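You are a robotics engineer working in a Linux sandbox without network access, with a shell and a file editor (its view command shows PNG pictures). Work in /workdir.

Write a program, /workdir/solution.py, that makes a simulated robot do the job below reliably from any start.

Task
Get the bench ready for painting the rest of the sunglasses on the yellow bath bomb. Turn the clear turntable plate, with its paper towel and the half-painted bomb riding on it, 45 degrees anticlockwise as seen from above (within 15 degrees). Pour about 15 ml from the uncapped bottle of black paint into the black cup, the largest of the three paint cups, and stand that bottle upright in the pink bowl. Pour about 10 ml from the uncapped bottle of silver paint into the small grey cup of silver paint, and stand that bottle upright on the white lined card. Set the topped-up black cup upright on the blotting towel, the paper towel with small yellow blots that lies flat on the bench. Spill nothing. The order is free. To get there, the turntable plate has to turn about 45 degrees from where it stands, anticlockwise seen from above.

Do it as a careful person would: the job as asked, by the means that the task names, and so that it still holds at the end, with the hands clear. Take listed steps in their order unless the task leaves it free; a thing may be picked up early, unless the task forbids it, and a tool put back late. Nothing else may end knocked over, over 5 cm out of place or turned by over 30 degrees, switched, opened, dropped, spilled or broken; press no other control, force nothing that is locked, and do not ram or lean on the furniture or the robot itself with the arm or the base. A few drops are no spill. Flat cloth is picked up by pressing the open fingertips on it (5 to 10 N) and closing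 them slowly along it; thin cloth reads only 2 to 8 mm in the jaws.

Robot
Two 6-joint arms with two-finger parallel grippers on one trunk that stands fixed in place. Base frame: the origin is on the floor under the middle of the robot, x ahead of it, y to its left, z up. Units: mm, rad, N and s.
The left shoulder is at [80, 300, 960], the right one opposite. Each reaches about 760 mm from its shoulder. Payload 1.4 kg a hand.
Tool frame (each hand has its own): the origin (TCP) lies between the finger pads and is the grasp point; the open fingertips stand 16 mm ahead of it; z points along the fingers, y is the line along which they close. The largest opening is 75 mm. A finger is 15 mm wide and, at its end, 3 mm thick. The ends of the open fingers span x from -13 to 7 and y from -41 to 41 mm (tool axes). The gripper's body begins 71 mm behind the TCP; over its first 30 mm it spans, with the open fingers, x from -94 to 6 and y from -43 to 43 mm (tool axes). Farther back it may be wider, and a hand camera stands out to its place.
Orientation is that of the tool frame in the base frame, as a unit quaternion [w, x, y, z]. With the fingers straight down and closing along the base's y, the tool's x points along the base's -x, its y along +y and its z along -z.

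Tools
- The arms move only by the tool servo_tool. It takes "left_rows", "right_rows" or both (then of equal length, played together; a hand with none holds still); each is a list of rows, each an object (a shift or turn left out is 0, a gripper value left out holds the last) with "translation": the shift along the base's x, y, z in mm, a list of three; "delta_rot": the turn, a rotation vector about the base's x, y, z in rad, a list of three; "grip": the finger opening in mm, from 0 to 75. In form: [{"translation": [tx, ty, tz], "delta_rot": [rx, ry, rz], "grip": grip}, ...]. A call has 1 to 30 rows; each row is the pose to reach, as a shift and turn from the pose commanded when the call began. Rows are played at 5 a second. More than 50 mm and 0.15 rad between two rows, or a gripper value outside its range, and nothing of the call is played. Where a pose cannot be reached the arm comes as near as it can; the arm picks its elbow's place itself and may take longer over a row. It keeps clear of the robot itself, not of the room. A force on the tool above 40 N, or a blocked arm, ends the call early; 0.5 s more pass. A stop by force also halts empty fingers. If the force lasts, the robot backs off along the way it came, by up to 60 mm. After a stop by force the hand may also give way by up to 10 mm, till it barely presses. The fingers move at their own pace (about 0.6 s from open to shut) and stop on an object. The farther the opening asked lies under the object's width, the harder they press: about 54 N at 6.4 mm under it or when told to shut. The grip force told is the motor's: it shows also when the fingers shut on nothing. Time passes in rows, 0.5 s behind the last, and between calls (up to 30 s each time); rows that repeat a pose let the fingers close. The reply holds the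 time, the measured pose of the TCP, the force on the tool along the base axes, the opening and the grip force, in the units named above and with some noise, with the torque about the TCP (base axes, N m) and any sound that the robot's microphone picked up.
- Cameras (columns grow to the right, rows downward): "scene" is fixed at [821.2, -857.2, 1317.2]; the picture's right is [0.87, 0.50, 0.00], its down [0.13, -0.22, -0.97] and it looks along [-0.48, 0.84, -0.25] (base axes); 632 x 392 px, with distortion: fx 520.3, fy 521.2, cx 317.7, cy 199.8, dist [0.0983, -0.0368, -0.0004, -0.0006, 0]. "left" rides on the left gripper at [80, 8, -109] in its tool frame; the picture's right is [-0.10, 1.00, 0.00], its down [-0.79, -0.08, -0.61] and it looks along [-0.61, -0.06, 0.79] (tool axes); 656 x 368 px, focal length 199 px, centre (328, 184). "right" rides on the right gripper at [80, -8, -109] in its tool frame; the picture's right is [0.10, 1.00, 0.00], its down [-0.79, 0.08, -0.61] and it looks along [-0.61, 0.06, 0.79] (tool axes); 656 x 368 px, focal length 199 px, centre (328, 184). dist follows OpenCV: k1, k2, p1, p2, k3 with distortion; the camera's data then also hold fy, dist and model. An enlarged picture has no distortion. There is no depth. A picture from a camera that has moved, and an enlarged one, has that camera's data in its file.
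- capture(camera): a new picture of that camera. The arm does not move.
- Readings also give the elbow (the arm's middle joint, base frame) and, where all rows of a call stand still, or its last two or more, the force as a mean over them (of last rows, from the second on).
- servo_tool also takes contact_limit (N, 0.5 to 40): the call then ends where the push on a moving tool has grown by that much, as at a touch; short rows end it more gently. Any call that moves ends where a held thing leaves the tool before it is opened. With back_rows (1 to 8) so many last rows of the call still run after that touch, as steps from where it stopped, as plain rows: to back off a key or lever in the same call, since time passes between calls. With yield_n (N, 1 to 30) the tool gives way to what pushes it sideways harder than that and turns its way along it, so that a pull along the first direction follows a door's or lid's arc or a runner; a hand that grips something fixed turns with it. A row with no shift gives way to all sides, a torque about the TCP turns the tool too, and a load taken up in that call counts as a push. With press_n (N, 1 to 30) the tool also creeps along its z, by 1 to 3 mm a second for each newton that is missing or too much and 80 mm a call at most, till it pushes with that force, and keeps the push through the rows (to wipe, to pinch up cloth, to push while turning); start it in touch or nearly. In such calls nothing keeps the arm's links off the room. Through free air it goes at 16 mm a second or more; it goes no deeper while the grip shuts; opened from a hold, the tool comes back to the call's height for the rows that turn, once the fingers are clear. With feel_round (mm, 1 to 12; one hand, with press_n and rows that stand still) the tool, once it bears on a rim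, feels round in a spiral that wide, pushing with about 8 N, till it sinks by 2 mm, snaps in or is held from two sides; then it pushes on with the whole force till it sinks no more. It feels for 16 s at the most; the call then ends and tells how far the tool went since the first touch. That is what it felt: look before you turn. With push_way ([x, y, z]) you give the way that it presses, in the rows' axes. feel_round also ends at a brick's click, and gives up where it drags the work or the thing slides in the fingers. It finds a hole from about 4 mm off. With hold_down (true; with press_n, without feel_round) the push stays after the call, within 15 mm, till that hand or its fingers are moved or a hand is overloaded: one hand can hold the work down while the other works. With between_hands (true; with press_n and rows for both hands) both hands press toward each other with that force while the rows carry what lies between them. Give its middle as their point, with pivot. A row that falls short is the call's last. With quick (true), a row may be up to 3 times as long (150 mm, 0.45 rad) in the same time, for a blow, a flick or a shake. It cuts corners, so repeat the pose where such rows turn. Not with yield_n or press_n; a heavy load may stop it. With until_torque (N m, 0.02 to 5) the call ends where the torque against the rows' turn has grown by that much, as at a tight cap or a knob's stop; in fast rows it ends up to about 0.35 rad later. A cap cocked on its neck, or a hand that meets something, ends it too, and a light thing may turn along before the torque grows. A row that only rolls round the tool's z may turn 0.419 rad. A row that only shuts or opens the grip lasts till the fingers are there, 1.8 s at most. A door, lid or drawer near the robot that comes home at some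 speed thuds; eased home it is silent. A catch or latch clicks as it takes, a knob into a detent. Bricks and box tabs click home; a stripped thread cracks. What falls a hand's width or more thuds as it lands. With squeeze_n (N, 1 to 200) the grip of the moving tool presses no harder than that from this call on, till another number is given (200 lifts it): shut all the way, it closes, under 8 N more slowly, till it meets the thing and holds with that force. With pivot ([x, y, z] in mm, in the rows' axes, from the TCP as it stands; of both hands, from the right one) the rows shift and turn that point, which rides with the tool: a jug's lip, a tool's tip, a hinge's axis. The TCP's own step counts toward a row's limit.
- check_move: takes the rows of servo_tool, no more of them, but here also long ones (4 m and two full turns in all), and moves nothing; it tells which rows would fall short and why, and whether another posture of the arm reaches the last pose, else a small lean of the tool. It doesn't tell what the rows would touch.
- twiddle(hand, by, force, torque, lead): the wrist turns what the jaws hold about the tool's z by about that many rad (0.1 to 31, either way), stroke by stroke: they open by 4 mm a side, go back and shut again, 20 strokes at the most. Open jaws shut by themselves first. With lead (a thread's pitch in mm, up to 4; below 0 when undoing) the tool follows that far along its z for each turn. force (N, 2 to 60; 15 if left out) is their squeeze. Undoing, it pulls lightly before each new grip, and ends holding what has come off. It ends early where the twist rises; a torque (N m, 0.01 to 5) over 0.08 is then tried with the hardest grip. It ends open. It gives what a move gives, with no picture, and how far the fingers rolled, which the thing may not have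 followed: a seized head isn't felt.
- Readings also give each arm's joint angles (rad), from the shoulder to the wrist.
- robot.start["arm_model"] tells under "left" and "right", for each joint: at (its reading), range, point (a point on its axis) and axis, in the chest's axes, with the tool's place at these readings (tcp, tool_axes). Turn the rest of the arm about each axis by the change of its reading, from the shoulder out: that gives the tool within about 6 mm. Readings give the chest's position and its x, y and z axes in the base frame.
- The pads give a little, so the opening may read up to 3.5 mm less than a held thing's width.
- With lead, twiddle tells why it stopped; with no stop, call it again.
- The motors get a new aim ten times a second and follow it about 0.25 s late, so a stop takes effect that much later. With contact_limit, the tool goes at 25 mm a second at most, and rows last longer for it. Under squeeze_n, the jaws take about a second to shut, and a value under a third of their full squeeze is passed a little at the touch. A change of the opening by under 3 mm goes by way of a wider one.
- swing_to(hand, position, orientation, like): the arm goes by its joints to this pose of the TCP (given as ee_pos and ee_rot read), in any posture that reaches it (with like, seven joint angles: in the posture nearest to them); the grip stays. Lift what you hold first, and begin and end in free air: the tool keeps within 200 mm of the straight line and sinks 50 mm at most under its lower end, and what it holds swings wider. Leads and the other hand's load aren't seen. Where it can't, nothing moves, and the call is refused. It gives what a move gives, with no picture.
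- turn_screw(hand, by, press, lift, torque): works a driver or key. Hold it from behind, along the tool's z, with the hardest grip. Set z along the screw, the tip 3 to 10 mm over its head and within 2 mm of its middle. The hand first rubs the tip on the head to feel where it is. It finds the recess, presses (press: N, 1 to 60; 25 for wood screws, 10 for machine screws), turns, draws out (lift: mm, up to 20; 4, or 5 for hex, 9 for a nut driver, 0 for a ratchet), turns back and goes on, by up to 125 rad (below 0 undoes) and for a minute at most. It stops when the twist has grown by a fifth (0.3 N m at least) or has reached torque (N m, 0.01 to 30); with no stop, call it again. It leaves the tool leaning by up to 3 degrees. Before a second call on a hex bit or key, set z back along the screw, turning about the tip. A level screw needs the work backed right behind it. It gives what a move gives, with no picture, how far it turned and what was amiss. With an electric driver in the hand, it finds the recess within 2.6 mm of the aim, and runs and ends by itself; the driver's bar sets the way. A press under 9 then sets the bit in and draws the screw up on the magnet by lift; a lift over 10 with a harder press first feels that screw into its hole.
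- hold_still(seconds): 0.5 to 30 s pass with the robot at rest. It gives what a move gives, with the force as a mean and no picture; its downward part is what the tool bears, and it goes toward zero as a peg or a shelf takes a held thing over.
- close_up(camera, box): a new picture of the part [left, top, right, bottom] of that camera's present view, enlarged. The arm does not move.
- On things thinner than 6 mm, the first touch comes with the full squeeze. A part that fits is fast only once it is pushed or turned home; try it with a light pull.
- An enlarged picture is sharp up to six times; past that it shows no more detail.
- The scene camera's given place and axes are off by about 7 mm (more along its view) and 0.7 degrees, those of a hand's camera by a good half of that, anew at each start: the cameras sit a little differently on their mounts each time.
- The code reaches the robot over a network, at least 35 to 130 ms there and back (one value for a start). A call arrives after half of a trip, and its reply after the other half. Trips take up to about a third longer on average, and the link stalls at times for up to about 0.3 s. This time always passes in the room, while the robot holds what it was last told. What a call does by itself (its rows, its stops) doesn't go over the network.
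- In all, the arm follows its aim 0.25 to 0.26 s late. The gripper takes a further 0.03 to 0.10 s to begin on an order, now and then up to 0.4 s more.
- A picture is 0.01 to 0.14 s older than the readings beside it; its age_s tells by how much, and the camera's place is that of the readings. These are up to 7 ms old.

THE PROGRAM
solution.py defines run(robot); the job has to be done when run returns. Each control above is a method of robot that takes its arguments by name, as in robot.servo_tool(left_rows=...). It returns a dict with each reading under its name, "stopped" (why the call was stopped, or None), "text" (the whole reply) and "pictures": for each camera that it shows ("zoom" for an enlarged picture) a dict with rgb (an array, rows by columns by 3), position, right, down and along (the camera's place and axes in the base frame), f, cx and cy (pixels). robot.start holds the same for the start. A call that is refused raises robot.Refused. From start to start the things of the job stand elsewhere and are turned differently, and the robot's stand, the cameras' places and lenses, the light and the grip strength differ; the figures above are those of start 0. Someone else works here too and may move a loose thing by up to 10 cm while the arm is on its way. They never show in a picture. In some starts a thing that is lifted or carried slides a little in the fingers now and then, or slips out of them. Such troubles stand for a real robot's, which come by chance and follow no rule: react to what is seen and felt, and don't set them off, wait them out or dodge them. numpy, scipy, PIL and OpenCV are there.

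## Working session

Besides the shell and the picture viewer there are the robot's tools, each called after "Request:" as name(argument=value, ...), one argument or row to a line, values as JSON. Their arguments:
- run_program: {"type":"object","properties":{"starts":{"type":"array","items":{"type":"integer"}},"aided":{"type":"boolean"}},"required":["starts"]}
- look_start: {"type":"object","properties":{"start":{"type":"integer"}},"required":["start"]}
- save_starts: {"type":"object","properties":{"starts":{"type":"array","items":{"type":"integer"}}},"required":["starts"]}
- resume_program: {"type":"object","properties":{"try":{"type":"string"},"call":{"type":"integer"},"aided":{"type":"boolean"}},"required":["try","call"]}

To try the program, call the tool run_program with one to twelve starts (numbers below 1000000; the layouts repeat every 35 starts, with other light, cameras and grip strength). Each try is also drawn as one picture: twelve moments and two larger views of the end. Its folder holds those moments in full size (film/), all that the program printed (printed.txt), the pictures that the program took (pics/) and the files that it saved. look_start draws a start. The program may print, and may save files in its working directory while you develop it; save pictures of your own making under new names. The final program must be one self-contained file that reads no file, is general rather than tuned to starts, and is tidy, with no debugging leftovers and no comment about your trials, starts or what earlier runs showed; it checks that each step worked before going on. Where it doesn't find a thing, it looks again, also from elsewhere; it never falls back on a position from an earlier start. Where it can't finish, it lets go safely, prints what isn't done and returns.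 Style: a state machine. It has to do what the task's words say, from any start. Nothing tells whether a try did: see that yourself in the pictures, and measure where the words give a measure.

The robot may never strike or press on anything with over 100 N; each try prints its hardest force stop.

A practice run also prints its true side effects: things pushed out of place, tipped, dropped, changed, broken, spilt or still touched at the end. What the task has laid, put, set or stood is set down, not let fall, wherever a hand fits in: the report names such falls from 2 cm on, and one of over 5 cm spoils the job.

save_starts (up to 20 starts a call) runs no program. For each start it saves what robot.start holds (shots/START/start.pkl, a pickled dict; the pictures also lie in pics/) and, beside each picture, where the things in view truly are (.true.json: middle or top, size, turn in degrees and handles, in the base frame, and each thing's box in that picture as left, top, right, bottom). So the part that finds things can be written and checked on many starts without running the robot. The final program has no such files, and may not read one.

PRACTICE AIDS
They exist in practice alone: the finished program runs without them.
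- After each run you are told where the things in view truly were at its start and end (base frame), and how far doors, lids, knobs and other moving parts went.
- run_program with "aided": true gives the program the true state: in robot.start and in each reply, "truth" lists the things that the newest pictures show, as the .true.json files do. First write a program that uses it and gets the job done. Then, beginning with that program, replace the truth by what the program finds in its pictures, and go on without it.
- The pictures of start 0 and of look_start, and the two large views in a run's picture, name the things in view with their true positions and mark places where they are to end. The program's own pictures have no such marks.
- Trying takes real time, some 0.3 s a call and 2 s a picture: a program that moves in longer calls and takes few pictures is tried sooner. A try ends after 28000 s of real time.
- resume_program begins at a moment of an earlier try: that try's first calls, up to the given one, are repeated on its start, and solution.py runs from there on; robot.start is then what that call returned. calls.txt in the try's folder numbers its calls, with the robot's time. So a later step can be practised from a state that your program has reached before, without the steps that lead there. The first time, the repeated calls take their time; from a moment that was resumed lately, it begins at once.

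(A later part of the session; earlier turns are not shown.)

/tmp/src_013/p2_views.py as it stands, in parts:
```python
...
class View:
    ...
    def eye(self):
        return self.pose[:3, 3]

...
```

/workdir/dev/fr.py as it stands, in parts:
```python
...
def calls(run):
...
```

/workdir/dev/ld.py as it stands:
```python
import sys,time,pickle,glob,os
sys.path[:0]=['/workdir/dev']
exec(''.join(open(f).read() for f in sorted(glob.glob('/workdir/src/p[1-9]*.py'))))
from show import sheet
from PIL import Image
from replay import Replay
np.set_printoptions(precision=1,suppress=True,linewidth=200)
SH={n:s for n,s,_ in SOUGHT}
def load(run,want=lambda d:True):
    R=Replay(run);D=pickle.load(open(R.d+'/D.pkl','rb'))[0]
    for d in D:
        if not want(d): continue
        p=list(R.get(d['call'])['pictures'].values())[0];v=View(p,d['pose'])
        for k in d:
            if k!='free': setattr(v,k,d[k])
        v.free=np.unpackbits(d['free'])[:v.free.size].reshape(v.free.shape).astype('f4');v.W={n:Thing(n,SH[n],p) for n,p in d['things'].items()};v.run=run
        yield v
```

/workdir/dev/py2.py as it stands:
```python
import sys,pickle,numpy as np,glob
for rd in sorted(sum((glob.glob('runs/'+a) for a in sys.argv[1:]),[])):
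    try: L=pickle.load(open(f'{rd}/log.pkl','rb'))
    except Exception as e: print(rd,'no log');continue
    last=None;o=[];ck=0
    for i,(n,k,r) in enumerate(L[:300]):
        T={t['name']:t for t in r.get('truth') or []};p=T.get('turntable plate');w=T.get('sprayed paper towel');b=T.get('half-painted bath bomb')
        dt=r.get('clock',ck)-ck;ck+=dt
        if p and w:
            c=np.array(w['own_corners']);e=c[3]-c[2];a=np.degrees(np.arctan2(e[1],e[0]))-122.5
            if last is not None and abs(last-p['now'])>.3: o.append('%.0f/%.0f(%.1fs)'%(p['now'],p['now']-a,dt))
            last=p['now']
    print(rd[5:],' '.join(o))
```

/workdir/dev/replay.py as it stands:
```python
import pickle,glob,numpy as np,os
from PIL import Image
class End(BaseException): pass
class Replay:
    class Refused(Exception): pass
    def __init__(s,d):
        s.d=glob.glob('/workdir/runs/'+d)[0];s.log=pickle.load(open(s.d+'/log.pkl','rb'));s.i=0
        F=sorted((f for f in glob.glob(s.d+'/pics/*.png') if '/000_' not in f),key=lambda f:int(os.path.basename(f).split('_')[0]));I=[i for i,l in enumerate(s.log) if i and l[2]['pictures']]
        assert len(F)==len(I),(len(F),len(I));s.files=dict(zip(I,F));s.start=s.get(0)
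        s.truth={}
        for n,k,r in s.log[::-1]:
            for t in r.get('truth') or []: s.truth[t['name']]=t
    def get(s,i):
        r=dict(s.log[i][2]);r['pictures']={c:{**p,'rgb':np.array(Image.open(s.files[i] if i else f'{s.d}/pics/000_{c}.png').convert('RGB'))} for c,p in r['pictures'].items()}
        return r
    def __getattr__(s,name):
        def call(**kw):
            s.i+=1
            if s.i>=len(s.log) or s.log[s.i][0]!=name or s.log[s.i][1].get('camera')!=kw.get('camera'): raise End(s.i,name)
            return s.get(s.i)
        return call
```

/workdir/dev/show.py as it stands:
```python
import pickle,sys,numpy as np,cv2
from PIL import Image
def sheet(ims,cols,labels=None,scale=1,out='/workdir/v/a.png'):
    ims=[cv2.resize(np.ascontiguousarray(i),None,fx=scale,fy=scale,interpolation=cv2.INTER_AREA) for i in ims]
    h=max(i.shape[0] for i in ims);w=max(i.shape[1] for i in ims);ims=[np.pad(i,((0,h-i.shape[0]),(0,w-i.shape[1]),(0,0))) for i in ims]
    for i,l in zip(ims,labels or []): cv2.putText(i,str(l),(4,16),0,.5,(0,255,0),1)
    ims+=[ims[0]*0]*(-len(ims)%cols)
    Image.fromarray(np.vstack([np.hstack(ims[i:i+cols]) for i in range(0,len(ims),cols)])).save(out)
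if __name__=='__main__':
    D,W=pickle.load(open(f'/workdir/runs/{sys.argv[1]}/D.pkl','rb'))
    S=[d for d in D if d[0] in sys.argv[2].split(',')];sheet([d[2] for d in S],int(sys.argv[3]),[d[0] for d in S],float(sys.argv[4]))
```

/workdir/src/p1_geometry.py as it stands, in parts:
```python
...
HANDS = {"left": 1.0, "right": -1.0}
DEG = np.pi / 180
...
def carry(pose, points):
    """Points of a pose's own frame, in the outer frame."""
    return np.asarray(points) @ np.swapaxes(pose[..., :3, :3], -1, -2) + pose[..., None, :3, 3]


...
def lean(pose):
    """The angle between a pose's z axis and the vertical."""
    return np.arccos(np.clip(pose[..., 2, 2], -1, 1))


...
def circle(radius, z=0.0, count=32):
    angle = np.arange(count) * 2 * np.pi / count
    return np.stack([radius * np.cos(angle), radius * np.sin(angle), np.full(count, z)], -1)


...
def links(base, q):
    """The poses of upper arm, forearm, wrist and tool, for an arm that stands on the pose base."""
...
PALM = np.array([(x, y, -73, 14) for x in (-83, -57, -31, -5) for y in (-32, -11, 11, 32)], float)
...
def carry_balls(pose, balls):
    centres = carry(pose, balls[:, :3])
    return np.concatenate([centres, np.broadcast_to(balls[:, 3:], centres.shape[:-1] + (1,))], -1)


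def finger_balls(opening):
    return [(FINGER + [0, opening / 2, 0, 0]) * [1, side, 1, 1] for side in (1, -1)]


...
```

View /workdir/v/a.png

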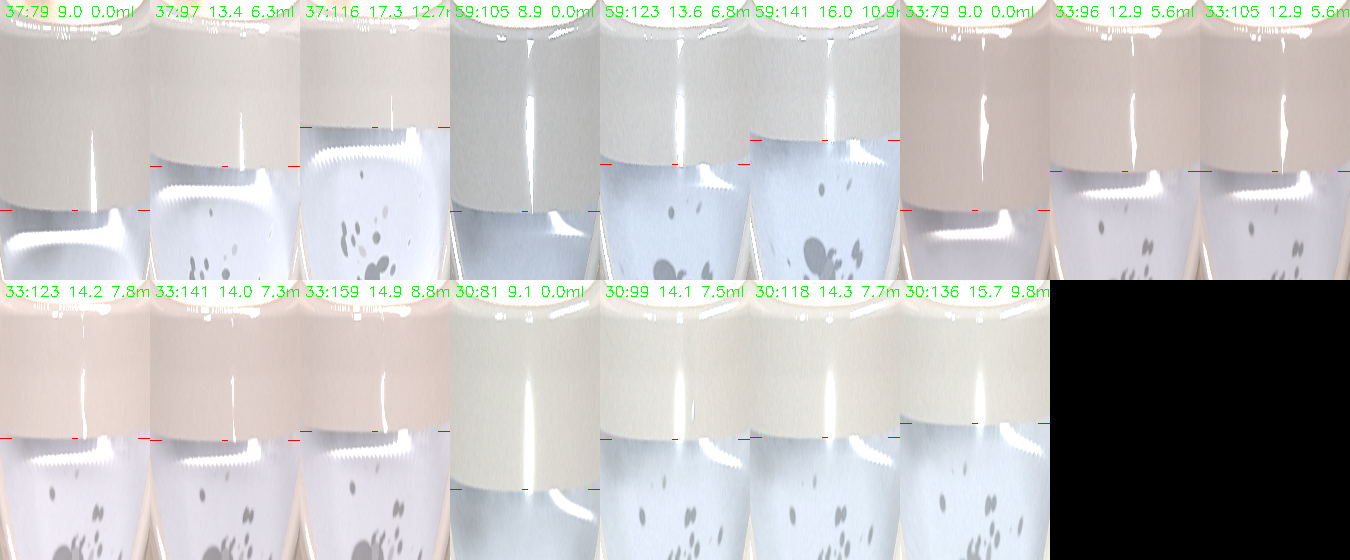

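```bash
cd /workdir; cat > /tmp/q.py <<'EOF'
exec(open('/workdir/dev/ld.py').read())
run,a,b=sys.argv[1],int(sys.argv[2]),int(sys.argv[3]);name=sys.argv[4]
L=pickle.load(open(f'runs/{run}/log.pkl','rb'));M={m[0]:m for m in pickle.load(open(f'runs/{run}/D.pkl','rb'))[4]}
for i in range(a,b):
    n,kw,r=L[i];t={t['name']:t for t in r.get('truth') or []}.get(name)
    m=M.get(i)
    print(i,n,r.get('clock'),t and {k:v for k,v in t.items() if k not in('name','box','size','camera')}, m and m[3] is not None and (carry(m[2]@m[3],[[0,0,51.5]])[0],round(lean(m[2]@m[3])/DEG,1)))
EOF
python3 /tmp/q.py 014_start37 84 116 'silver paint bottle' | cut -c1-250
```

```text
84 capture None {'centre': [364.0, 74.0, 957.0], 'yaw': 28.0, 'tilt': 74, 'foot_top_z': [917.0, 997.0]} None
85 capture None {'centre': [364.0, 74.0, 957.0], 'yaw': 28.0, 'tilt': 74, 'foot_top_z': [917.0, 997.0]} None
86 capture None {'centre': [364.0, 74.0, 957.0], 'yaw': 28.0, 'tilt': 74, 'foot_top_z': [917.0, 996.0]} None
87 servo_tool 137.8 {'centre': [365.0, 74.0, 955.0], 'yaw': 30.0, 'tilt': 76, 'foot_top_z': [917.0, 994.0]} (array([370.8,  75.6, 952.3]), np.float64(75.7))
88 servo_tool 139.5 {'centre': [363.0, 74.0, 951.0], 'yaw': 33.0, 'tilt': 77, 'foot_top_z': [914.0, 988.0]} (array([369.3,  76.7, 948.1]), np.float64(77.5))
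89 servo_tool 141.1 {'centre': [364.0, 73.0, 952.0], 'yaw': 35.0, 'tilt': 79, 'foot_top_z': [916.0, 987.0]} (array([370. ,  74.7, 949.1]), np.float64(79.5))
90 servo_tool 142.8 {'centre': [364.0, 73.0, 954.0], 'yaw': 37.0, 'tilt': 81, 'foot_top_z': [920.0, 988.0]} (array([369.8,  75.5, 951.1]), np.float64(81.0))
91 servo_tool 144.4 {'centre': [364.0, 74.0, 956.0], 'yaw': 40.0, 'tilt': 83, 'foot_top_z': [924.0, 989.0]} (array([369.7,  76.4, 953.8]), np.float64(82.9))
92 servo_tool 146.1 {'centre': [364.0, 74.0, 957.0], 'yaw': 43.0, 'tilt': 85, 'foot_top_z': [927.0, 988.0]} (array([369.6,  76.2, 954.7]), np.float64(85.1))
93 hold_still 150.7 {'centre': [365.0, 74.0, 957.0], 'yaw': 43.0, 'tilt': 85, 'foot_top_z': [927.0, 988.0]} None
94 servo_tool 154.7 {'centre': [371.0, 67.0, 985.0], 'yaw': 2.0, 'tilt': 41, 'foot_top_z': [929.0, 1041.0]} (array([378.1,  68.9, 983.2]), np.float64(40.9))
95 servo_tool 158.3 {'centre': [375.0, -87.0, 1062.0], 'yaw': 16.0, 'tilt': 20, 'foot_top_z': [1006.0, 1119.0]} (array([ 387. ,  -87.4, 1062.2]), np.float64(20.1))
96 capture None {'centre': [375.0, -87.0, 1062.0], 'yaw': 16.0, 'tilt': 20, 'foot_top_z': [1006.0, 1119.0]} None
97 close_up None {'centre': [375.0, -87.0, 1062.0], 'yaw': 16.0, 'tilt': 20, 'foot_top_z': [1006.0, 1119.0]} None
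98 servo_tool 162.5 {'centre': [374.0, 67.0, 983.0], 'yaw': 1.0, 'tilt': 40, 'foot_top_z': [926.0, 1039.0]} (array([377.9,  68.8, 982.1]), np.float64(39.9))
99 capture None {'centre': [374.0, 67.0, 983.0], 'yaw': 1.0, 'tilt': 40, 'foot_top_z': [926.0, 1039.0]} None
100 close_up None {'centre': [374.0, 67.0, 983.0], 'yaw': 1.0, 'tilt': 40, 'foot_top_z': [926.0, 1039.0]} None
101 servo_tool 165.1 {'centre': [372.0, 68.0, 985.0], 'yaw': 2.0, 'tilt': 40, 'foot_top_z': [929.0, 1042.0]} (array([378.8,  69.2, 983.7]), np.float64(39.9))
102 servo_tool 168.5 {'centre': [363.0, 73.0, 959.0], 'yaw': 29.0, 'tilt': 74, 'foot_top_z': [920.0, 999.0]} (array([369.1,  74.9, 956. ]), np.float64(74.4))
103 capture None {'centre': [363.0, 73.0, 959.0], 'yaw': 29.0, 'tilt': 74, 'foot_top_z': [920.0, 999.0]} None
104 capture None {'centre': [363.0, 73.0, 959.0], 'yaw': 29.0, 'tilt': 74, 'foot_top_z': [920.0, 999.0]} None
105 capture None {'centre': [363.0, 73.0, 959.0], 'yaw': 29.0, 'tilt': 74, 'foot_top_z': [920.0, 999.0]} None
106 servo_tool 172.1 {'centre': [362.0, 73.0, 953.0], 'yaw': 30.0, 'tilt': 75, 'foot_top_z': [915.0, 992.0]} (array([368.5,  74.9, 951.9]), np.float64(75.4))
107 servo_tool 173.7 {'centre': [364.0, 75.0, 952.0], 'yaw': 33.0, 'tilt': 78, 'foot_top_z': [916.0, 989.0]} (array([369.7,  77.4, 950.5]), np.float64(78.0))
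108 servo_tool 175.5 {'centre': [363.0, 73.0, 950.0], 'yaw': 35.0, 'tilt': 80, 'foot_top_z': [915.0, 985.0]} (array([368.9,  75.1, 947.9]), np.float64(80.0))
109 servo_tool 177.1 {'centre': [363.0, 73.0, 955.0], 'yaw': 39.0, 'tilt': 82, 'foot_top_z': [922.0, 988.0]} (array([368.1,  75.9, 953.2]), np.float64(82.3))
110 servo_tool 178.8 {'centre': [364.0, 74.0, 957.0], 'yaw': 41.0, 'tilt': 84, 'foot_top_z': [925.0, 989.0]} (array([369.2,  76.4, 955.1]), np.float64(83.7))
111 servo_tool 180.4 {'centre': [365.0, 72.0, 957.0], 'yaw': 44.0, 'tilt': 86, 'foot_top_z': [928.0, 987.0]} (array([370.1,  74.8, 955.9]), np.float64(86.0))
112 hold_still 185.1 {'centre': [365.0, 72.0, 957.0], 'yaw': 44.0, 'tilt': 86, 'foot_top_z': [927.0, 987.0]} None
113 servo_tool 189.1 {'centre': [371.0, 68.0, 987.0], 'yaw': 2.0, 'tilt': 41, 'foot_top_z': [931.0, 1043.0]} (array([377.5,  68.5, 985.7]), np.float64(40.4))
114 servo_tool 192.6 {'centre': [376.0, -87.0, 1059.0], 'yaw': 16.0, 'tilt': 21, 'foot_top_z': [1003.0, 1116.0]} (array([ 387.3,  -87.9, 1058.5]), np.float64(20.6))
115 capture None {'centre': [376.0, -87.0, 1060.0], 'yaw': 16.0, 'tilt': 21, 'foot_top_z': [1003.0, 1116.0]} None
```

```bash
cd /workdir; grep -n "==\|!!\|INSPECTED\|DOSE" runs/014_start34/trace.txt | cut -c1-170; awk '/PLACE black cup/{f=1} f' runs/014_start34/trace.txt | head -32 | cut -c1-200
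```

```text
1:0 0.0 == SURVEY None
22:33 38.9 == CHOOSE turntable
26:36 38.9 == TURN turntable
42:56 96.3 INSPECTED turntable [835.4  13.4 900. ] 81.98 TRUE [822.0, 21.0, 916.0] 49.9
43:56 96.3 == CHOOSE turntable
48:60 101.0 == PICK silver bottle
72:82 130.5 == POUR silver bottle
78:85 135.0 DOSE silver cup 0.00 at 82.40 next 84.95
90:100 164.9 == POUR silver bottle
91:100 164.9 !! NoRoom('there is no room to pour into the silver cup')
92:100 164.9 == PUT_BACK silver bottle
116:122 194.4 INSPECTED silver bottle [ 541.8 -135.6  900. ] -0.00 TRUE [531.0, -129.0, 951.0] 0
117:122 194.4 == CHOOSE silver bottle
122:126 198.4 == PICK silver bottle
143:145 222.8 == POUR silver bottle
149:148 227.2 DOSE silver cup 7.00 at 85.17 next 85.94
160:163 257.1 == POUR silver bottle
161:163 257.1 !! NoRoom('there is no room to pour into the silver cup')
162:163 257.1 == PUT_BACK silver bottle
182:182 284.8 INSPECTED silver bottle [ 546.5 -136.4  900. ] 0.00 TRUE [537.0, -130.0, 951.0] 0
183:182 284.8 == CHOOSE silver bottle
188:186 289.3 == PICK black bottle
209:205 313.9 == POUR black bottle
215:208 318.3 DOSE black cup 0.00 at 82.40 next 86.22
226:223 346.8 == POUR black bottle
232:226 350.3 DOSE black cup 9.54 at 86.03 next 87.42
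243:242 381.0 == POUR black bottle
249:245 384.5 DOSE black cup 14.10 at 87.42 next 87.65
250:245 384.5 == PLACE black bottle
255:248 388.6 INSPECTED pink bowl [419.9 289.8 900. ] -0.00 TRUE [406.0, 294.0, 926.0] 0
275:266 412.7 INSPECTED black bottle [422.2 290.  907. ] -0.00 TRUE [410.0, 294.0, 958.0] 0
276:266 412.7 == CHOOSE black bottle
281:270 416.1 !! Moved('the pink bowl does not show where it was')
282:270 416.1 == RECOVER black bottle
288:274 421.4 INSPECTED pink bowl [420.  290.8 900. ] -0.00 TRUE [406.0, 294.0, 926.0] 0
289:274 421.4 == CHOOSE black bottle
294:278 424.5 == PICK black cup
317:302 457.5 == PLACE black cup
322:305 462.4 INSPECTED blotting towel [781.6 192.6 900. ] -0.54 TRUE [769.0, 199.0, 900.0] None
342:332 500.5 INSPECTED black cup [682.  234.1 901. ] -0.00 TRUE [669.0, 239.0, 919.0] 0
343:332 500.5 !! Trouble('the black cup does not stand on the blotting towel')
344:332 500.5 == RECOVER black cup
346:333 502.5 == CHOOSE black cup
351:337 506.1 == PICK black cup
374:364 545.5 == PLACE black cup
379:367 549.5 INSPECTED blotting towel [751.6 189.7 900. ] -5.01 TRUE [742.0, 197.0, 900.0] None
399:393 588.7 INSPECTED black cup [684.3 195.5 901. ] 0.00 TRUE [671.0, 201.0, 919.0] 0
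400:393 588.7 == CHOOSE black cup
405:397 593.1 == PICK silver bottle
424:414 614.0 == POUR silver bottle
430:417 618.4 DOSE silver cup 10.91 at 85.73 next 85.50
431:417 618.4 == PLACE silver bottle
436:420 622.2 INSPECTED card [409.1 -78.4 900. ] -45.41 TRUE [399.0, -73.0, 901.0] 0
456:437 646.1 INSPECTED silver bottle [412.8 -79.2 902. ] 0.00 TRUE [403.0, -74.0, 954.0] 0
457:437 646.1 == CHOOSE silver bottle
462:441 650.1 == FINISH silver bottle
302 457.5 == PLACE black cup
303 462.4   went left [ 618.2  303.8 1072. ] [-0.06, 0.69, -0.83, -0.65, 0.31, 0.27]
304 462.4 view left True [ 2.4 -1.1  0.2 -0.1 -0.1 -0.1]  held [ 623.2  303.4 1065.7] 0.57 TRUE [608.0, 307.0, 1065.0] 1 w 61.00
304 462.4   search [780.1 191.1] 0.00 0.73
305 462.4   refine [781.6 192.6] -0.54 0.85
305 462.4 INSPECTED blotting towel [781.6 192.6 900. ] -0.54 TRUE [769.0, 199.0, 900.0] None
306 465.9   went left [702.9 230.7 969.3] [-0.1, 1.06, -1.05, -0.85, -0.06, -0.06]
307 465.9 view None True [ 0.  -0.1 -0.1  0.   0.  -0. ] 
308 465.9 view right True [-0.5 -0.2 -0.1 -0.1 -0.  -0.1] 
309 465.9 view left True [-0.1  4.3 -0.5  0.2  0.1  0.5]  held [705.7 235.8 961.8] 0.99 TRUE [691.0, 241.0, 961.0] 1 w 61.00
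310 465.9   edges held [-2.   2.5 -2.  -0.3  2.9  0. ] 0.59
311 469.7   move 90 [ 0.  -0.4 -3.6 -0.   0.1  0.1] sag [  0  15 -11   4  -1  -2]
312 469.7 view left True [-0.3 -1.6 -0.4  0.1  0.1  0.1]  held [703.9 231.2 939.8] 0.18 TRUE [689.0, 237.0, 940.0] 1 w 61.00
313 469.7   edges held [ 0.1 -1.  -0.6  0.9 -0.2  0. ] 0.97
315 473.8   move 60 [-0.5  0.8 -0.3  0.1  0.1  0.2] sag [ 1 11  2 -7 -1 -1]
315 473.8   settle [  0.3   0.9 -12.9  -0.2  -0.   -0. ] -> [-0.5  0.8 -0.3  0.1  0.1  0.2]
317 477.1   move 60 [-4.4  0.8 -2.7  0.1  1.3  0.1] sag [ 1 10 -1 10  1 -1]
318 478.7   move 60 [-3.4  0.1 -2.5  0.1  1.1  0. ] sag [ 1 11 -5 25  2  0]
319 480.2   grip 75.00 w 75.10 f 0.00 z 919.17
328 495.0   move 60 [ 1.8 -0.5  1.7 -0.1 -0.4  0.2] sag [ -1 -10   6   0   2  -1]
329 497.2   move 90 [ 1.6 -0.5  2.6 -0.1 -0.5 -0. ] sag [ -1 -10   2  -2   2  -1]
330 500.5   went left [ 526.1  146.7 1103.8] [-0.28, 0.56, -0.85, -0.39, -0.16, -0.18]
331 500.5 view left True [ 1.1  0.6  1.3 -0.2 -0.3  0.1] {'blotting towel': 0.15, 'silver bottle': 0.28}
331 500.5   search [682.2 236.1] 0.00 0.68
332 500.5   refine [682.  234.1] -0.00 0.67
332 500.5 INSPECTED black cup [682.  234.1 901. ] -0.00 TRUE [669.0, 239.0, 919.0] 0
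332 500.5 !! Trouble('the black cup does not stand on the blotting towel')
332 500.5 == RECOVER black cup
333 502.5   grip 75.00 w 75.10 f 0.00 z 1105.81
333 502.5 == CHOOSE black cup
334 506.1   went left [ 253.4  302.5 1122.3] [0.0, -0.45, 0.05, -0.15, 0.0, 0.0]
335 506.1 view None True [-0.1  0.   0.3 -0.  -0.   0. ] {'blotting towel': 0.15}
```

```bash
cd /workdir; for s in 37 59 32; do awk '/== TURN/{f=1} /== PICK/{f=0} f' runs/014_start$s/trace.txt | grep -v "view None\|search" | head -18 | cut -c1-170; echo; done; OMP_NUM_THREADS=1 python3 dev/py2.py '014*' | cut -c1-200
```

```text
36 38.8 == TURN turntable
37 60.5   grip 0.00 w 0.00 f 9.80 z 1127.63
38 65.9   went right [675.8  20.1 976. ] [0.56, 0.99, -0.67, -1.35, -0.1, 1.51]
39 65.9 view right True [ 0.9  1.7 -6.2 -0.6  0.3  0. ] 
43 73.2   move 60 [ 0.2  0.9 -0.1  0.3  0.1  0.3] sag [-1  6  3 -8 -1  0]
44 73.2 view right True [ 0.8 -1.1  0.3 -0.  -0.   0.1] 
46 77.1   move 60 [-0.4  0.8  1.7 -0.   0.  -0.1] sag [ 0  5  2 -5 -1 -3]
46 77.1   settle [-0.4  0.8  1.7 -0.   0.  -0.1] -> [-0.4  0.8  1.7 -0.   0.  -0.1]
47 81.9   move 30 [ 0.8 -1.5  9.8 -0.  -0.9 -0.1] sag [-1 -6  4 -6 -3  1]
48 81.9 view right True [-0.8  0.7 -0.6 -0.1  0.3 -0. ] {'blotting towel': 0.35}
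51 87.4   move 60 [ 3.1  2.1 10.5  0.9 -1.4  0.1] sag [  0 -19  -4 -15   2   0]
52 89.5   move 90 [-1.9 -1.4 -8.3 -0.6  1.4 -0.2] sag [  0 -14  -4  -1   0  -2]
53 94.5   went right [ 521.5 -141.7 1090.2] [0.32, 0.47, -0.62, -0.53, 0.02, 0.02]
54 94.5 view right True [ 0.3  0.8  1.5  0.1 -0.4 -0. ] 
55 94.5   refine [779.8 -27.3] 68.96 0.68
55 94.5 INSPECTED turntable [779.8 -27.3 900. ] 68.96 TRUE [772.0, -29.0, 916.0] 36.3
55 94.5 == CHOOSE turntable
56 99.0   went right [ 250.9 -302.2 1128. ] [0.0, -0.45, 0.05, -0.15, 0.0, 0.0]

36 36.7 == TURN turntable
37 58.2   grip 0.00 w 0.00 f 9.50 z 1124.09
38 63.6   went right [671.6  22.2 979.2] [0.58, 0.98, -0.66, -1.36, -0.11, 1.5]
39 63.6 view right True [ 0.8  1.7 -4.3 -0.3  0.3  0.2] 
43 70.5   move 60 [ 0.2 -0.2 -0.6 -0.1 -0.1  0. ] sag [-1  5  2 -6 -2 -2]
44 70.5 view right True [-0.1  0.  -0.6 -0.3  0.   0.1] 
46 74.2   move 60 [-0.5  1.  -0.1 -0.2 -0.   0.2] sag [ 0  7  3 -8 -2  1]
46 74.2   settle [-0.5  1.  -0.1 -0.2 -0.   0.2] -> [-0.5  1.  -0.1 -0.2 -0.   0.2]
47 79.0   move 30 [ 2.5 -4.4 10.5  0.3 -0.9 -0.2] sag [-6 -5  4 -9  0  3]
48 79.0 view right False [0. 0. 0. 0. 0. 0.] 
51 84.1   move 60 [ 2.8  1.5  9.6  0.7 -1.4  0.1] sag [  0 -19  -3 -17   0   0]
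52 86.1   move 90 [-1.9 -0.8 -9.4 -0.7  1.3 -0.1] sag [  1 -13  -2  -6  -2   0]
53 91.1   went right [ 524.2 -135.7 1091. ] [0.34, 0.48, -0.63, -0.54, 0.01, 0.0]
54 91.1 view right True [-0.5  0.3  1.5  0.2 -0.1 -0.2] 
55 91.1   refine [774.8 -24.2] 68.03 0.68
55 91.1 INSPECTED turntable [774.8 -24.2 900. ] 68.03 TRUE [772.0, -29.0, 916.0] 35.8
55 91.1 !! Trouble('the plate has turned by 35 degrees')
55 91.1 == RECOVER turntable

36 35.3 == TURN turntable
37 56.9   grip 0.00 w 0.00 f 0.10 z 1124.17
38 62.3   went right [669.4  19.5 972.1] [0.57, 0.96, -0.62, -1.37, -0.1, 1.5]
39 62.3 view right True [ 1.7  0.7 -3.9 -0.4  0.3  0.2] 
43 69.0   move 60 [-0.4  0.1 -3.5 -0.   0.2  0. ] sag [-2  4  7 -8  5 -1]
44 69.0 view right True [-0.1 -0.5 -1.  -0.   0.  -0.1] 
46 72.8   move 60 [-0.9  0.5 -1.  -0.2 -0.1 -0.4] sag [  0   5   7 -10  -2  -2]
46 72.8   settle [-0.9  0.5 -1.  -0.2 -0.1 -0.4] -> [-0.9  0.5 -1.  -0.2 -0.1 -0.4]
47 77.3   move 30 [ 1.8 -0.7  9.6  0.1 -0.8  0. ] sag [-2 -4  2 -6 -2  2]
48 77.3 view right False [0. 0. 0. 0. 0. 0.] 
51 82.3   move 60 [ 2.7  1.   8.9  0.7 -1.2 -0. ] sag [  0 -16  -5 -13  -2  -1]
52 84.2   move 90 [-1.2 -1.1 -7.  -0.5  1.1  0.1] sag [ -1 -11  -6  -2   1   0]
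53 89.2   went right [ 515.5 -133.8 1094.8] [0.35, 0.46, -0.62, -0.53, 0.0, -0.01]
54 89.2 view right True [-0.8  0.2  2.1  0.1 -0.1  0. ] 
55 89.2   refine [774.8 -26. ] 73.17 0.68
55 89.2 INSPECTED turntable [774.8 -26.  900. ] 73.17 TRUE [772.0, -29.0, 916.0] 40.2
55 89.2 == CHOOSE turntable
56 93.3   went right [ 251.3 -302.7 1125.4] [0.0, -0.45, 0.05, -0.15, 0.0, 0.0]

014_start25 48/-0(4.9s)
014_start27 48/-0(4.9s)
014_start29 32/0(4.8s) 33/0(2.1s) 34/1(1.6s) 38/0(1.6s) 46/1(2.0s)
014_start30 45/0(4.9s)
014_start31 47/0(4.8s)
014_start32 38/0(4.5s) 40/0(1.5s)
014_start33 48/0(5.0s)
014_start34 50/-0(5.6s)
014_start37 36/0(4.8s) 36/0(1.7s)
014_start40 37/-0(4.6s) 40/0(1.6s) 41/-0(2.0s)
014_start50 49/0(4.6s)
014_start59 36/1(4.8s) 36/0(1.6s) 36/1(1.6s) 45/1(2.4s) 46/1(1.6s)
```

```bash
cd /workdir; cat > dev/tl.py <<'EOF'
# tl.py run a b name.. : tool pose and true centres per call
exec(open('/workdir/dev/ld.py').read())
run,a,b=sys.argv[1],int(sys.argv[2]),int(sys.argv[3])
L=pickle.load(open(f'runs/{run}/log.pkl','rb'));M={m[0]:m for m in pickle.load(open(f'runs/{run}/D.pkl','rb'))[4]}
for i in range(a,b):
    n,kw,r=L[i];T={t['name']:t for t in r.get('truth') or []};m=M.get(i)
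    if not m: continue
    f=carry_balls(m[2],np.concatenate(finger_balls(r[m[1]+'_width'])));p=carry_balls(m[2],PALM)
    print(i,r.get('clock'),m[2][:3,3],'low finger %.1f palm %.1f'%((f[:,2]-f[:,3]).min()-900,(p[:,2]-p[:,3]).min()-900),r[m[1]+'_wrist_force'],[(T[k]['centre'],T[k].get('tilt',T[k].get('now'))) for k in sys.argv[4:] if k in T])
EOF
python3 dev/tl.py 014_start34 311 331 'black paint cup' 'blotting paper towel' | cut -c1-250; python3 dev/tl.py 014_start37 43 54 'turntable plate' 'blotting paper towel' 'mint green paintbrush'| cut -c1-250
```

```text
311 469.7 [701.7 233.  947.2] low finger 31.9 palm 84.4 [1.2, -0.6, 1.4] [([689.0, 237.0, 940.0], 1), ([769.0, 199.0, 900.0], None)]
314 472.2 [700.8 231.8 942. ] low finger 26.6 palm 79.5 [0.8, 0.9, 1.1] [([688.0, 237.0, 935.0], 1), ([769.0, 199.0, 900.0], None)]
315 473.8 [702.2 231.8 933.8] low finger 18.6 palm 71.1 [2.7, -0.1, 2.0] [([690.0, 236.0, 927.0], 1), ([769.0, 199.0, 900.0], None)]
316 475.5 [701.1 232.  926.7] low finger 11.4 palm 64.3 [1.1, 0.3, -0.1] [([689.0, 236.0, 920.0], 1), ([769.0, 199.0, 900.0], None)]
317 477.1 [706.1 231.8 925.8] low finger 10.6 palm 61.9 [5.2, -1.2, 2.2] [([693.0, 236.0, 919.0], 0), ([769.0, 199.0, 900.0], None)]
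318 478.7 [705.1 232.6 925.6] low finger 10.4 palm 61.9 [5.9, -0.1, 2.2] [([693.0, 236.0, 919.0], 0), ([769.0, 199.0, 900.0], None)]
319 480.2 [699.3 232.5 919.2] low finger 3.7 palm 57.3 [-3.6, 0.3, -0.4] [([693.0, 236.0, 919.0], 0), ([769.0, 199.0, 900.0], None)]
320 481.9 [696.9 233.4 917.6] low finger 2.2 palm 55.8 [10.5, -0.7, 2.8] [([693.0, 236.0, 919.0], 0), ([769.0, 199.0, 900.0], None)]
321 483.5 [693.3 233.8 917.7] low finger 2.3 palm 55.7 [7.7, -0.9, 1.8] [([689.0, 236.0, 919.0], 0), ([765.0, 199.0, 900.0], None)]
322 485.1 [688.2 234.3 918.7] low finger 3.3 palm 57.0 [8.1, -0.5, 2.6] [([684.0, 236.0, 919.0], 0), ([760.0, 199.0, 900.0], None)]
323 486.8 [684.3 234.6 918.3] low finger 2.8 palm 56.6 [7.9, -0.7, 1.0] [([681.0, 237.0, 919.0], 0), ([756.0, 198.0, 900.0], None)]
324 488.4 [679.1 236.5 917.7] low finger 2.4 palm 56.3 [8.4, -1.3, 0.5] [([676.0, 237.0, 919.0], 0), ([750.0, 197.0, 900.0], None)]
325 490.1 [674.  236.7 918.8] low finger 3.3 palm 57.1 [3.1, 0.0, -0.9] [([672.0, 239.0, 919.0], 0), ([745.0, 197.0, 900.0], None)]
326 491.7 [669.5 238.3 918.2] low finger 2.7 palm 56.8 [7.5, -0.3, 1.1] [([669.0, 239.0, 919.0], 0), ([742.0, 197.0, 900.0], None)]
327 493.3 [664.1 238.8 918.5] low finger 3.0 palm 57.2 [6.8, -0.3, 0.1] [([669.0, 239.0, 919.0], 0), ([742.0, 197.0, 900.0], None)]
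328 495.0 [658.1 239.9 919.5] low finger 4.0 palm 58.0 [7.0, -0.7, 0.4] [([669.0, 239.0, 919.0], 0), ([742.0, 197.0, 900.0], None)]
329 497.2 [643.5 242.6 981.6] low finger 66.1 palm 120.1 [2.0, -0.7, -0.5] [([669.0, 239.0, 919.0], 0), ([742.0, 197.0, 900.0], None)]
330 500.5 [ 526.1  146.7 1103.8] low finger 187.8 palm 248.7 [-4.0, 1.9, -3.7] [([669.0, 239.0, 919.0], 0), ([742.0, 197.0, 900.0], None)]
43 73.2 [675.8  18.7 934.1] low finger 23.3 palm 28.5 [-0.6, 0.7, 2.7] [([772.0, -29.0, 916.0], 0.0), ([719.0, 149.0, 900.0], None), ([637.0, 55.0, 904.0], 1)]
45 75.4 [676.6  18.5 929.5] low finger 18.7 palm 23.8 [-0.2, 1.1, 2.1] [([772.0, -29.0, 916.0], 0.0), ([719.0, 149.0, 900.0], None), ([637.0, 55.0, 904.0], 1)]
46 77.1 [676.3  18.8 920.3] low finger 9.6 palm 15.0 [-2.3, -0.6, 1.7] [([772.0, -29.0, 916.0], 0.0), ([719.0, 149.0, 900.0], None), ([637.0, 55.0, 904.0], 1)]
47 81.9 [676.9 -60.1 912.2] low finger 1.3 palm 8.2 [5.9, 3.0, -1.3] [([772.0, -29.0, 916.0], 36.5), ([719.0, 149.0, 900.0], None), ([637.0, 55.0, 904.0], 1)]
49 84.1 [671.9 -60.6 914.1] low finger 3.3 palm 9.8 [5.0, 1.5, -1.0] [([772.0, -29.0, 916.0], 36.6), ([719.0, 149.0, 900.0], None), ([637.0, 55.0, 904.0], 1)]
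50 85.8 [666.7 -60.7 919.2] low finger 8.4 palm 14.6 [6.4, 2.8, -4.4] [([772.0, -29.0, 916.0], 36.3), ([719.0, 149.0, 900.0], None), ([637.0, 55.0, 904.0], 1)]
51 87.4 [664.8 -61.6 921.5] low finger 10.5 palm 18.3 [-0.2, -0.6, -5.1] [([772.0, -29.0, 916.0], 36.3), ([719.0, 149.0, 900.0], None), ([637.0, 55.0, 904.0], 1)]
52 89.5 [669.8 -58.1 980.3] low finger 69.9 palm 72.9 [0.1, 0.7, -2.7] [([772.0, -29.0, 916.0], 36.3), ([719.0, 149.0, 900.0], None), ([637.0, 55.0, 904.0], 1)]
53 94.5 [ 521.5 -141.7 1090.2] low finger 174.3 palm 234.6 [-0.2, 0.7, -2.7] [([772.0, -29.0, 916.0], 36.3), ([719.0, 149.0, 900.0], None), ([637.0, 55.0, 904.0], 1)]
```

```bash
cd /workdir; ls dev; cat dev/fr*.py 2>/dev/null | head -60
```

```text
G.pkl
V0.pkl
b1.py
b2.py
bd.py
cal.pkl
dry.py
dry2.py
dry3.py
ed.py
ex1.py
ex2.py
ex3.py
ex4.py
ex5.py
f1.py
f2.py
f3.py
fa.py
fr.py
fr2.py
fr3.py
fr4.py
g1.py
g2.py
g3.py
g4.py
ga.py
ge.py
h1.py
h2.py
h3.py
h4.py
h5.py
kin.py
kin0.py
ld.py
mv.py
o1.py
o2.py
o3.py
only_plate.py
ov.py
pl1.py
pl2.py
pl3.py
pl4.py
po.py
po2.py
pt.py
py.py
py2.py
rec.py
reg.py
replay.py
s1.py
sh.py
show.py
sl.py
sv.py
sv1.pkl
sv10.pkl
sv21.pkl
sv28.pkl
sv4.pkl
sv8.pkl
tips.py
tl.py
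tools_truth.py
trace.py
u1.py
u2.py
u3.py
u4.py
u5.py
exec(open('/workdir/dev/ld.py').read())
def calls(run):
    L=pickle.load(open(f'/workdir/runs/{run}/log.pkl','rb'));B={h:shift(60,300*s,960) for h,s in HANDS.items()}
    aim={h:tool_pose(B[h],joints_of(h,L[0][2])) for h in HANDS};last=L[0][2]
    for i,(n,k,r) in enumerate(L[1:],1):
        if n!='servo_tool':
            if n=='hold_still': last=r
            continue
        for h in HANDS:
            if h+'_rows' in k:
                A=np.array([aim[h]]+[nudge(aim[h],np.r_[x['translation'],x['delta_rot']]) for x in k[h+'_rows']]);aim[h]=A[-1]
                if r['stopped']: aim[h]=tool_pose(B[h],joints_of(h,r));continue
                yield i,h,solve_joints(B[h],A),joints_of(h,last),joints_of(h,r),r
        last=r
if __name__=='__main__':
  np.set_printoptions(precision=1)
  im=np.full((900,1800,3),255,np.uint8)
  for row,run in enumerate(sys.argv[1:]):
    C=list(calls(run))
    for h in HANDS:
      o=[]
      for j in range(6):
        X=[];Y=[]
        for i,hh,Q,q0,q1,r in C:
            if hh!=h: continue
            x=q0[j]
            for q in Q[:,j]: x=np.clip(x,q-.012,q+.012)
            s=(Q[-1,j]-x)/.012
            v=Q[-1,j]-Q[max(-len(Q),-6),j]
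            cv2.circle(im,(int(300*j+150+25*np.arcsinh(v/.002)),int(300*row+150-5000*(Q[-1,j]-q1[j]))),2,(255,0,0) if h=='left' else (0,0,255),-1)
            if abs(s)>.99 and np.ptp(Q[:,j])>.04: X.append([1,s]);Y.append(Q[-1,j]-q1[j])
        X,Y=np.array(X),np.array(Y)*1e3;c=np.linalg.lstsq(X,Y,rcond=None)[0];o.append('%s ±%.1f'%(c,np.std(Y-X@c)))
        for k in range(-2,3): cv2.line(im,(300*j+5,300*row+150+50*k),(300*j+295,300*row+150+50*k),(0,0,0) if k==0 else (200,200,200))
      print(run,h,*o)
  Image.fromarray(im).save('/workdir/v/a.png')
import sys;sys.path[:0]=['/workdir/dev']
from fr import *
def grav(B,q):
    up,fo,wr,to=links(B,q);pts=[(carry(up,[[0,0,130]])[...,0,:],1.3),(carry(fo,[[120,0,55]])[...,0,:],1.0),(carry(wr,[[30,0,20]])[...,0,:],.8),(carry(to,[[-44,0,-90]])[...,0,:],.9)]
    return sum(p[...,2]*m for p,m in pts)*9.81e-3
def tau(B,q): return np.stack([(grav(B,q+1e-4*e)-grav(B,q))/1e-4 for e in np.eye(6)],-1)
for run,h in (('009_start0','right'),('009_start0','left'),('009_start1','right'),('009_start10','left'),('009_start10','right')):
    B=shift(60,300*HANDS[h],960);C=[c for c in calls(run) if c[1]==h and not 43<c[0]<56 and (run!='009_start1' or (c[0]<217 and not 70<c[0]<85))]
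    print(np.abs([tool_pose(B,c[4])[:3,3]-c[5][h+'_ee_pos'] for c in C]).max(0))
    Q=np.array([np.r_[np.repeat(c[2][:1],31-len(c[2]),0),c[2]] for c in C]);A=tool_pose(B,Q);q0=np.array([c[3] for c in C]);q1=np.array([c[4] for c in C]);T=tau(B,Q)
    def pred(x):
        a=A.copy();a[...,:3,:3]=Rotation.from_rotvec(x[3:6]/1e3).as_matrix()@A[...,:3,:3];a[...,:3,3]+=x[:3];q=solve_joints(B,a)
        d=(x[6:12]+np.abs(T)*np.r_[0,x[12:15],0,0])/1e3;q=q-T*np.r_[0,x[15:19],0]/1e3;p=q0
        for k in range(31): p=np.clip(p,q[:,k]-d[:,k],q[:,k]+d[:,k])
        return p
    for n in (12,19):
        f=least_squares(lambda x:(pred(np.r_[x,np.zeros(19-n)])-q1).ravel()*1e3,np.r_[np.zeros(6),np.full(6,7.),np.zeros(n-12)],loss='soft_l1');x=np.r_[f.x,np.zeros(19-n)]
        e=step_between(tool_pose(B,pred(x)),tool_pose(B,q1));e0=step_between(A[:,-1],tool_pose(B,q1))
        print(run,h,len(C),f.x,'| res',f.fun.reshape(-1,6).std(0),'mm',e[:,:3].std(0),'was',e0[:,:3].std(0))
import sys;sys.path[:0]=['/workdir/dev']
from fr import *
f=lambda a:''.join('%5d'%round(x*1e3) for x in a)
for i,h,Q,q0,q1,r in calls('009_start0'):
    if 38<i<57 or 66<i<103: print('%3d %2d'%(i,len(Q)-1),'daim',f(Q[-1]-Q[0]),' dq',f(q1-q0),' lead',f(Q[-1]-q1),r[h+'_wrist_force'])
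import sys;sys.path[:0]=['/workdir/dev']
```

```bash
cd /workdir; cat > dev/fr5.py <<'EOF'
import sys;sys.path[:0]=['/workdir/dev']
from fr import *
f=lambda a:''.join('%5d'%round(x*1e3) for x in a)
for a in sys.argv[1:]:
  run,lo,hi=a.split(':');print(run)
  for i,h,Q,q0,q1,r in calls(run):
    if int(lo)<=i<=int(hi): print('%3d %2d'%(i,len(Q)-1),h[0],'daim',f(Q[-1]-Q[0]),' dq',f(q1-q0),' lead',f(Q[-1]-q1),r[h+'_wrist_force'])
EOF
python3 dev/fr5.py 014_start37:38:53 014_start34:306:322 014_start30:44:52
```

```text
014_start37
 38 22 r daim   549 1449 -714-1186  -80 1492  dq   550 1435 -716-1185  -80 1486  lead    -1   15    4    0   -1    7 [-1.9, -0.3, 1.4]
 40  5 r daim    -1    1   30  -34    1   -1  dq     0    1   26  -22    0    0  lead    -2   14    7  -12    1    6 [3.9, 2.9, 1.5]
 41  5 r daim    -1    5   29  -38    2   -1  dq     0    9   25  -37   -2    0  lead    -3   11   11  -13    4    5 [0.4, 0.1, 1.5]
 42  5 r daim    -2    4   27  -33    6   -2  dq    -3    0   30  -35   14    0  lead    -2   14    9  -11   -3    3 [-0.3, 0.5, 1.4]
 43  5 r daim     1    9   21  -29  -19   -2  dq     2    9   21  -26  -18    0  lead    -3   14    9  -14   -4    0 [-0.6, 0.7, 2.7]
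 45  5 r daim     2    7   11  -19    3   -3  dq     1    7    8  -17    0    0  lead    -2   14   12  -16   -1   -2 [-0.2, 1.1, 2.1]
 46  5 r daim     1    8   13  -21   10   -6  dq    -1    9   19  -28    7   -2  lead     0   13    6   -8    2   -7 [-2.3, -0.6, 1.7]
 47 21 r daim  -135 -184  314 -149  117   75  dq  -131 -152  309 -145  117   61  lead    -4  -19   11  -12    2    8 [5.9, 3.0, -1.3]
 49  5 r daim     8  -23   34  -19  -14   -1  dq     3  -21   35  -23   -8    0  lead     1  -21   11   -8   -4    7 [5.0, 1.5, -1.0]
 50  5 r daim     8  -28   20   -2   -8    1  dq     5  -26   28   -3   -7    2  lead     3  -23    3   -7   -5    6 [6.4, 2.8, -4.4]
 51  5 r daim     0  -15  -26   30    6   -1  dq     0   -9  -10   38    0    2  lead     3  -29  -13  -14    0    3 [-0.2, -0.6, -5.1]
 52  7 r daim     0  -57  -79  116    6   -4  dq     0  -66  -81   92    5    0  lead     3  -20  -10    9    1   -1 [0.1, 0.7, -2.7]
 53 20 r daim  -127 -293 -358 1018   20-1557  dq  -120 -299 -356 1018   19-1555  lead    -4  -14  -12    9    3   -3 [-0.2, 0.7, -2.7]
014_start34
306 10 l daim   -35  373 -214 -207 -368 -332  dq   -32  367 -223 -199 -363 -325  lead    -2   27  -29   11  -10  -10 [0.4, -0.3, 2.0]
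311  6 l daim    -5  -42  145  -95   -8   -3  dq    -3  -21  116  -79  -11   -7  lead    -4    6    0   -5   -7   -6 [1.2, -0.6, 1.4]
314  5 l daim     2   -7   34  -27   -2    0  dq     0   -4   23  -15    0    0  lead    -1    3   11  -18   -9   -6 [0.8, 0.9, 1.1]
315  5 l daim     3   -8   50  -45   -3    1  dq     2   -8   52  -51   -7    0  lead     0    3    8  -11   -6   -5 [2.7, -0.1, 2.0]
316  5 l daim     0   -4   27  -23    2    0  dq     0   -2   28  -19    0    0  lead     0    1    7  -15   -3   -4 [1.1, 0.3, -0.1]
317  5 l daim     0   -5   27  -25    7    1  dq     0   -5   30  -53    2    0  lead     0    2    4   13    2   -3 [5.2, -1.2, 2.2]
318  5 l daim     0    0   -6   29    2    1  dq     1   -2    2    4    0    0  lead     0    4   -4   37    4   -2 [5.9, -0.1, 2.2]
319  3 l daim     0    0    0    0    0    0  dq    -1    3    0   30    0    0  lead     1    1   -4    7    4   -2 [-3.6, 0.3, -0.4]
320  5 l daim     0  -22   50   -8   -1   -1  dq     1  -15   33  -16    0    0  lead     0   -6   13   16    3   -3 [10.5, -0.7, 2.8]
321  5 l daim     0  -31   53  -23   -2   -1  dq     0  -30   58  -32    0    0  lead     0   -7    7   24    1   -4 [7.7, -0.9, 1.8]
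322  5 l daim     1  -27   43  -17   -2   -2  dq     0  -26   41  -10    0    0  lead     1   -8   10   18   -1   -6 [8.1, -0.5, 2.6]
014_start30
 45  5 l daim     0    6   13  -20   -2   -1  dq     0    5   17  -23   -7    0  lead    -2   15    4   -9    1    1 [-0.2, 0.1, 2.8]
 46  5 l daim     0    7   12  -20    9   -4  dq    -2    7   16  -21   12    0  lead     1   15    0   -8   -2   -2 [-2.5, 1.2, 1.5]
 47 22 l daim  -133  184 -354  136  108   86  dq  -131  185 -341  129  100   79  lead    -1   15  -13    0    6    5 [-8.0, 4.5, -0.7]
 49  5 l daim    -2  -37   51  -30    3    2  dq     0   -4   25  -19    5    3  lead    -3  -19   14  -11    4    4 [9.1, -3.6, 0.8]
 50  5 l daim    -4  -34   48  -21    3    2  dq    -3  -33   50  -12    2    0  lead    -4  -19   12  -21    5    7 [7.8, -3.8, 0.1]
 51  5 l daim    -3  -23   27  -15    3    4  dq    -5  -26   41  -33    9    5  lead    -2  -17   -2   -3   -1    5 [6.3, -4.4, -1.1]
 52  5 l daim     2   -6  -37   42  -11   -1  dq     0   -3  -30   31   -6    0  lead    -1  -20  -10    9   -6    4 [1.3, 0.3, -1.4]
```

```bash
cd /workdir; cat > dev/fr6.py <<'EOF'
import sys;sys.path[:0]=['/workdir/dev']
from fr import *
def grav(B,q):
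    up,fo,wr,to=links(B,q);pts=[(carry(up,[[0,0,130]])[...,0,:],1.3),(carry(fo,[[120,0,55]])[...,0,:],1.0),(carry(wr,[[30,0,20]])[...,0,:],.8),(carry(to,[[-44,0,-90]])[...,0,:],.9)]
    return sum(p[...,2]*m for p,m in pts)*9.81e-3
def tau(B,q): return np.stack([(grav(B,q+1e-4*e)-grav(B,q))/1e-4 for e in np.eye(6)],-1)
if __name__=='__main__':
  R=[]
  for rd in sorted(glob.glob('runs/01[34]*')):
    C=list(calls(rd[5:]));R.append((rd[5:],[(i,h,Q,q0,q1) for i,h,Q,q0,q1,r in C]))
  pickle.dump(R,open('/tmp/fr.pkl','wb'))
  im=np.full((700,1500,3),255,np.uint8);B=np.eye(4)
  for run,C in R:
    for h in HANDS:
      o=[]
      for j in range(6):
        X=[];Y=[]
        for i,hh,Q,q0,q1 in C:
            if hh!=h: continue
            x=q0[j]
            for q in Q[:,j]: x=np.clip(x,q-.02,q+.02)
            s=(Q[-1,j]-x)/.02
            if (abs(s)>.99 and np.ptp(Q[:,j])>.05) or (len(Q)<8 and abs(q1[j]-q0[j])>.012):
                s=np.sign(s) if len(Q)>=8 else np.sign(q1[j]-q0[j]);t=tau(B,q1)[j];X.append([1,s,s*abs(t),t]);Y.append(Q[-1,j]-q1[j])
                cv2.circle(im,(int(500*(j%3)+(480 if j in(1,2) else 250)+t*[1,35,60,120,200,400][j]),int(350*(j//3)+175-5000*Y[-1])),1,(255,0,0) if s>0 else (0,0,255),-1)
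        X,Y=np.array(X),np.array(Y)*1e3
        if j in(1,2,3):
          c=least_squares(lambda c:X@c-Y,np.zeros(4),loss='soft_l1',f_scale=2).x;o.append('%s ±%.1f'%(c,1.5*np.median(abs(Y-X@c))))
      if run.startswith('014'): print(run,h,len(Y),*o)
  for j in range(6):
    for k in range(-3,4): cv2.line(im,(500*(j%3)+5,350*(j//3)+175+50*k),(500*(j%3)+495,350*(j//3)+175+50*k),(0,0,0) if k==0 else (200,200,200))
  Image.fromarray(im).save('/workdir/v/a.png')
EOF
OMP_NUM_THREADS=1 python3 dev/fr6.py
```

```text
014_start25 left 55 [2.6 3.5 0.9 0.6] ±3.3 [ -1.2 -18.8   4.2   0.2] ±4.3 [-0.8  0.8  6.5  1.1] ±5.0
014_start25 right 18 [-1.2  3.3  0.8  0.3] ±2.8 [ -4.  -22.4   4.6  -0.6] ±4.5 [-0.4  7.   0.7  5.2] ±4.4
014_start27 left 30 [2.  3.6 0.8 0.3] ±3.4 [-2.4 -5.1  1.8  0.3] ±4.5 [-2.2  1.4  4.5 -1.5] ±5.8
014_start27 right 19 [-7.3 -1.8  1.2 -0.5] ±6.1 [-22.8 -20.9   4.4  -3.4] ±7.5 [14.2  4.5  1.8 15.8] ±7.2
014_start29 left 35 [1.4 1.5 1.1 0.6] ±3.9 [-22.1 -17.3   4.2  -3.3] ±5.8 [ 8.2 -3.6  9.9  8.4] ±5.5
014_start29 right 30 [3.7 6.  0.5 0.8] ±3.7 [ 11.7 -35.2   6.6   2.2] ±4.3 [ 2.  -4.4  7.4  4.3] ±5.7
014_start30 left 46 [-0.3  5.4  0.7  0.2] ±2.7 [ 2.7 -7.2  2.3  0.8] ±5.6 [1.8 2.5 2.7 4.5] ±4.6
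014_start30 right 27 [2.2 9.4 0.1 0.2] ±3.2 [-9.5  8.6  0.1 -1.1] ±4.0 [ 5.6  6.8 -0.2  6.4] ±4.5
014_start31 left 39 [0.5 0.5 1.1 0.3] ±3.8 [  2.3 -24.8   5.    0.7] ±4.9 [-0.5 -3.1  7.   0.5] ±4.7
014_start31 right 25 [6.4 8.5 0.3 0.9] ±2.7 [16.7 -9.   2.3  3.3] ±5.4 [1.6 1.6 2.6 3.6] ±4.2
014_start32 left 48 [2.3 2.5 0.8 0.4] ±2.6 [-8.6 -9.9  2.6 -0.7] ±5.5 [0.8 0.5 5.4 2.3] ±5.0
014_start32 right 27 [2.7 9.9 0.2 0.7] ±3.0 [ 18.4 -14.5   3.4   2.7] ±5.2 [-5.  -0.2  5.8 -0.2] ±7.1
014_start33 left 29 [-0.8  2.5  1.1  0.1] ±2.9 [-2.6 -8.5  2.6 -0.1] ±5.0 [-1.  -0.2  5.3  2. ] ±6.6
014_start33 right 39 [0.9 9.2 0.1 0.5] ±3.4 [-14.9   4.1   0.1  -2.1] ±7.3 [-3.8 -7.7 11.5  1.3] ±5.6
014_start34 left 37 [-1.5  1.8  1.  -0. ] ±4.2 [ 11.2 -15.6   3.5   2. ] ±6.3 [-4.5  5.2 -0.  -3. ] ±7.7
014_start34 right 35 [3.7 7.4 0.4 0.5] ±2.6 [24.4  0.5  1.1  4.4] ±3.7 [ 9.4 -8.3 11.8  8.7] ±5.1
014_start37 left 35 [1.2 2.7 0.9 0.4] ±3.3 [ 16.8 -26.6   5.4   2.9] ±5.2 [-1. -3.  8.  2.] ±5.8
014_start37 right 26 [4.1 3.7 0.8 0.7] ±3.1 [  2.4 -16.9   3.7   0.8] ±4.6 [0.6 0.5 5.5 0.7] ±5.4
014_start40 left 34 [3.5 5.2 0.5 0.5] ±3.3 [13.3  5.5  0.3  2.9] ±5.1 [-4.5  2.2  3.6 -3.5] ±4.6
014_start40 right 29 [0.4 4.4 0.6 0.4] ±4.6 [-6.6 -7.7  2.4 -1.3] ±7.6 [-4.2  6.4  1.7  0.5] ±6.9
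014_start50 left 55 [-0.3  1.3  1.2  0.2] ±3.2 [-5.8  0.8  1.2 -0.3] ±4.5 [ 7.6 -1.8  5.6  6. ] ±5.9
014_start50 right 9 [ 9.1 11.9 -0.3  1.1] ±0.7 [-17.6 128.  -22.4  -2.5] ±1.5 [9.4 5.4 0.7 6.8] ±0.7
014_start59 left 28 [1.8 3.9 0.7 0.3] ±4.8 [-19.6 -39.7   7.2  -2.3] ±6.5 [7.8 2.7 2.2 8. ] ±6.0
014_start59 right 28 [-1.   2.8  0.9  0.2] ±2.6 [1.4 2.2 0.7 0.4] ±5.1 [1.  3.2 2.2 2.1] ±5.6
```

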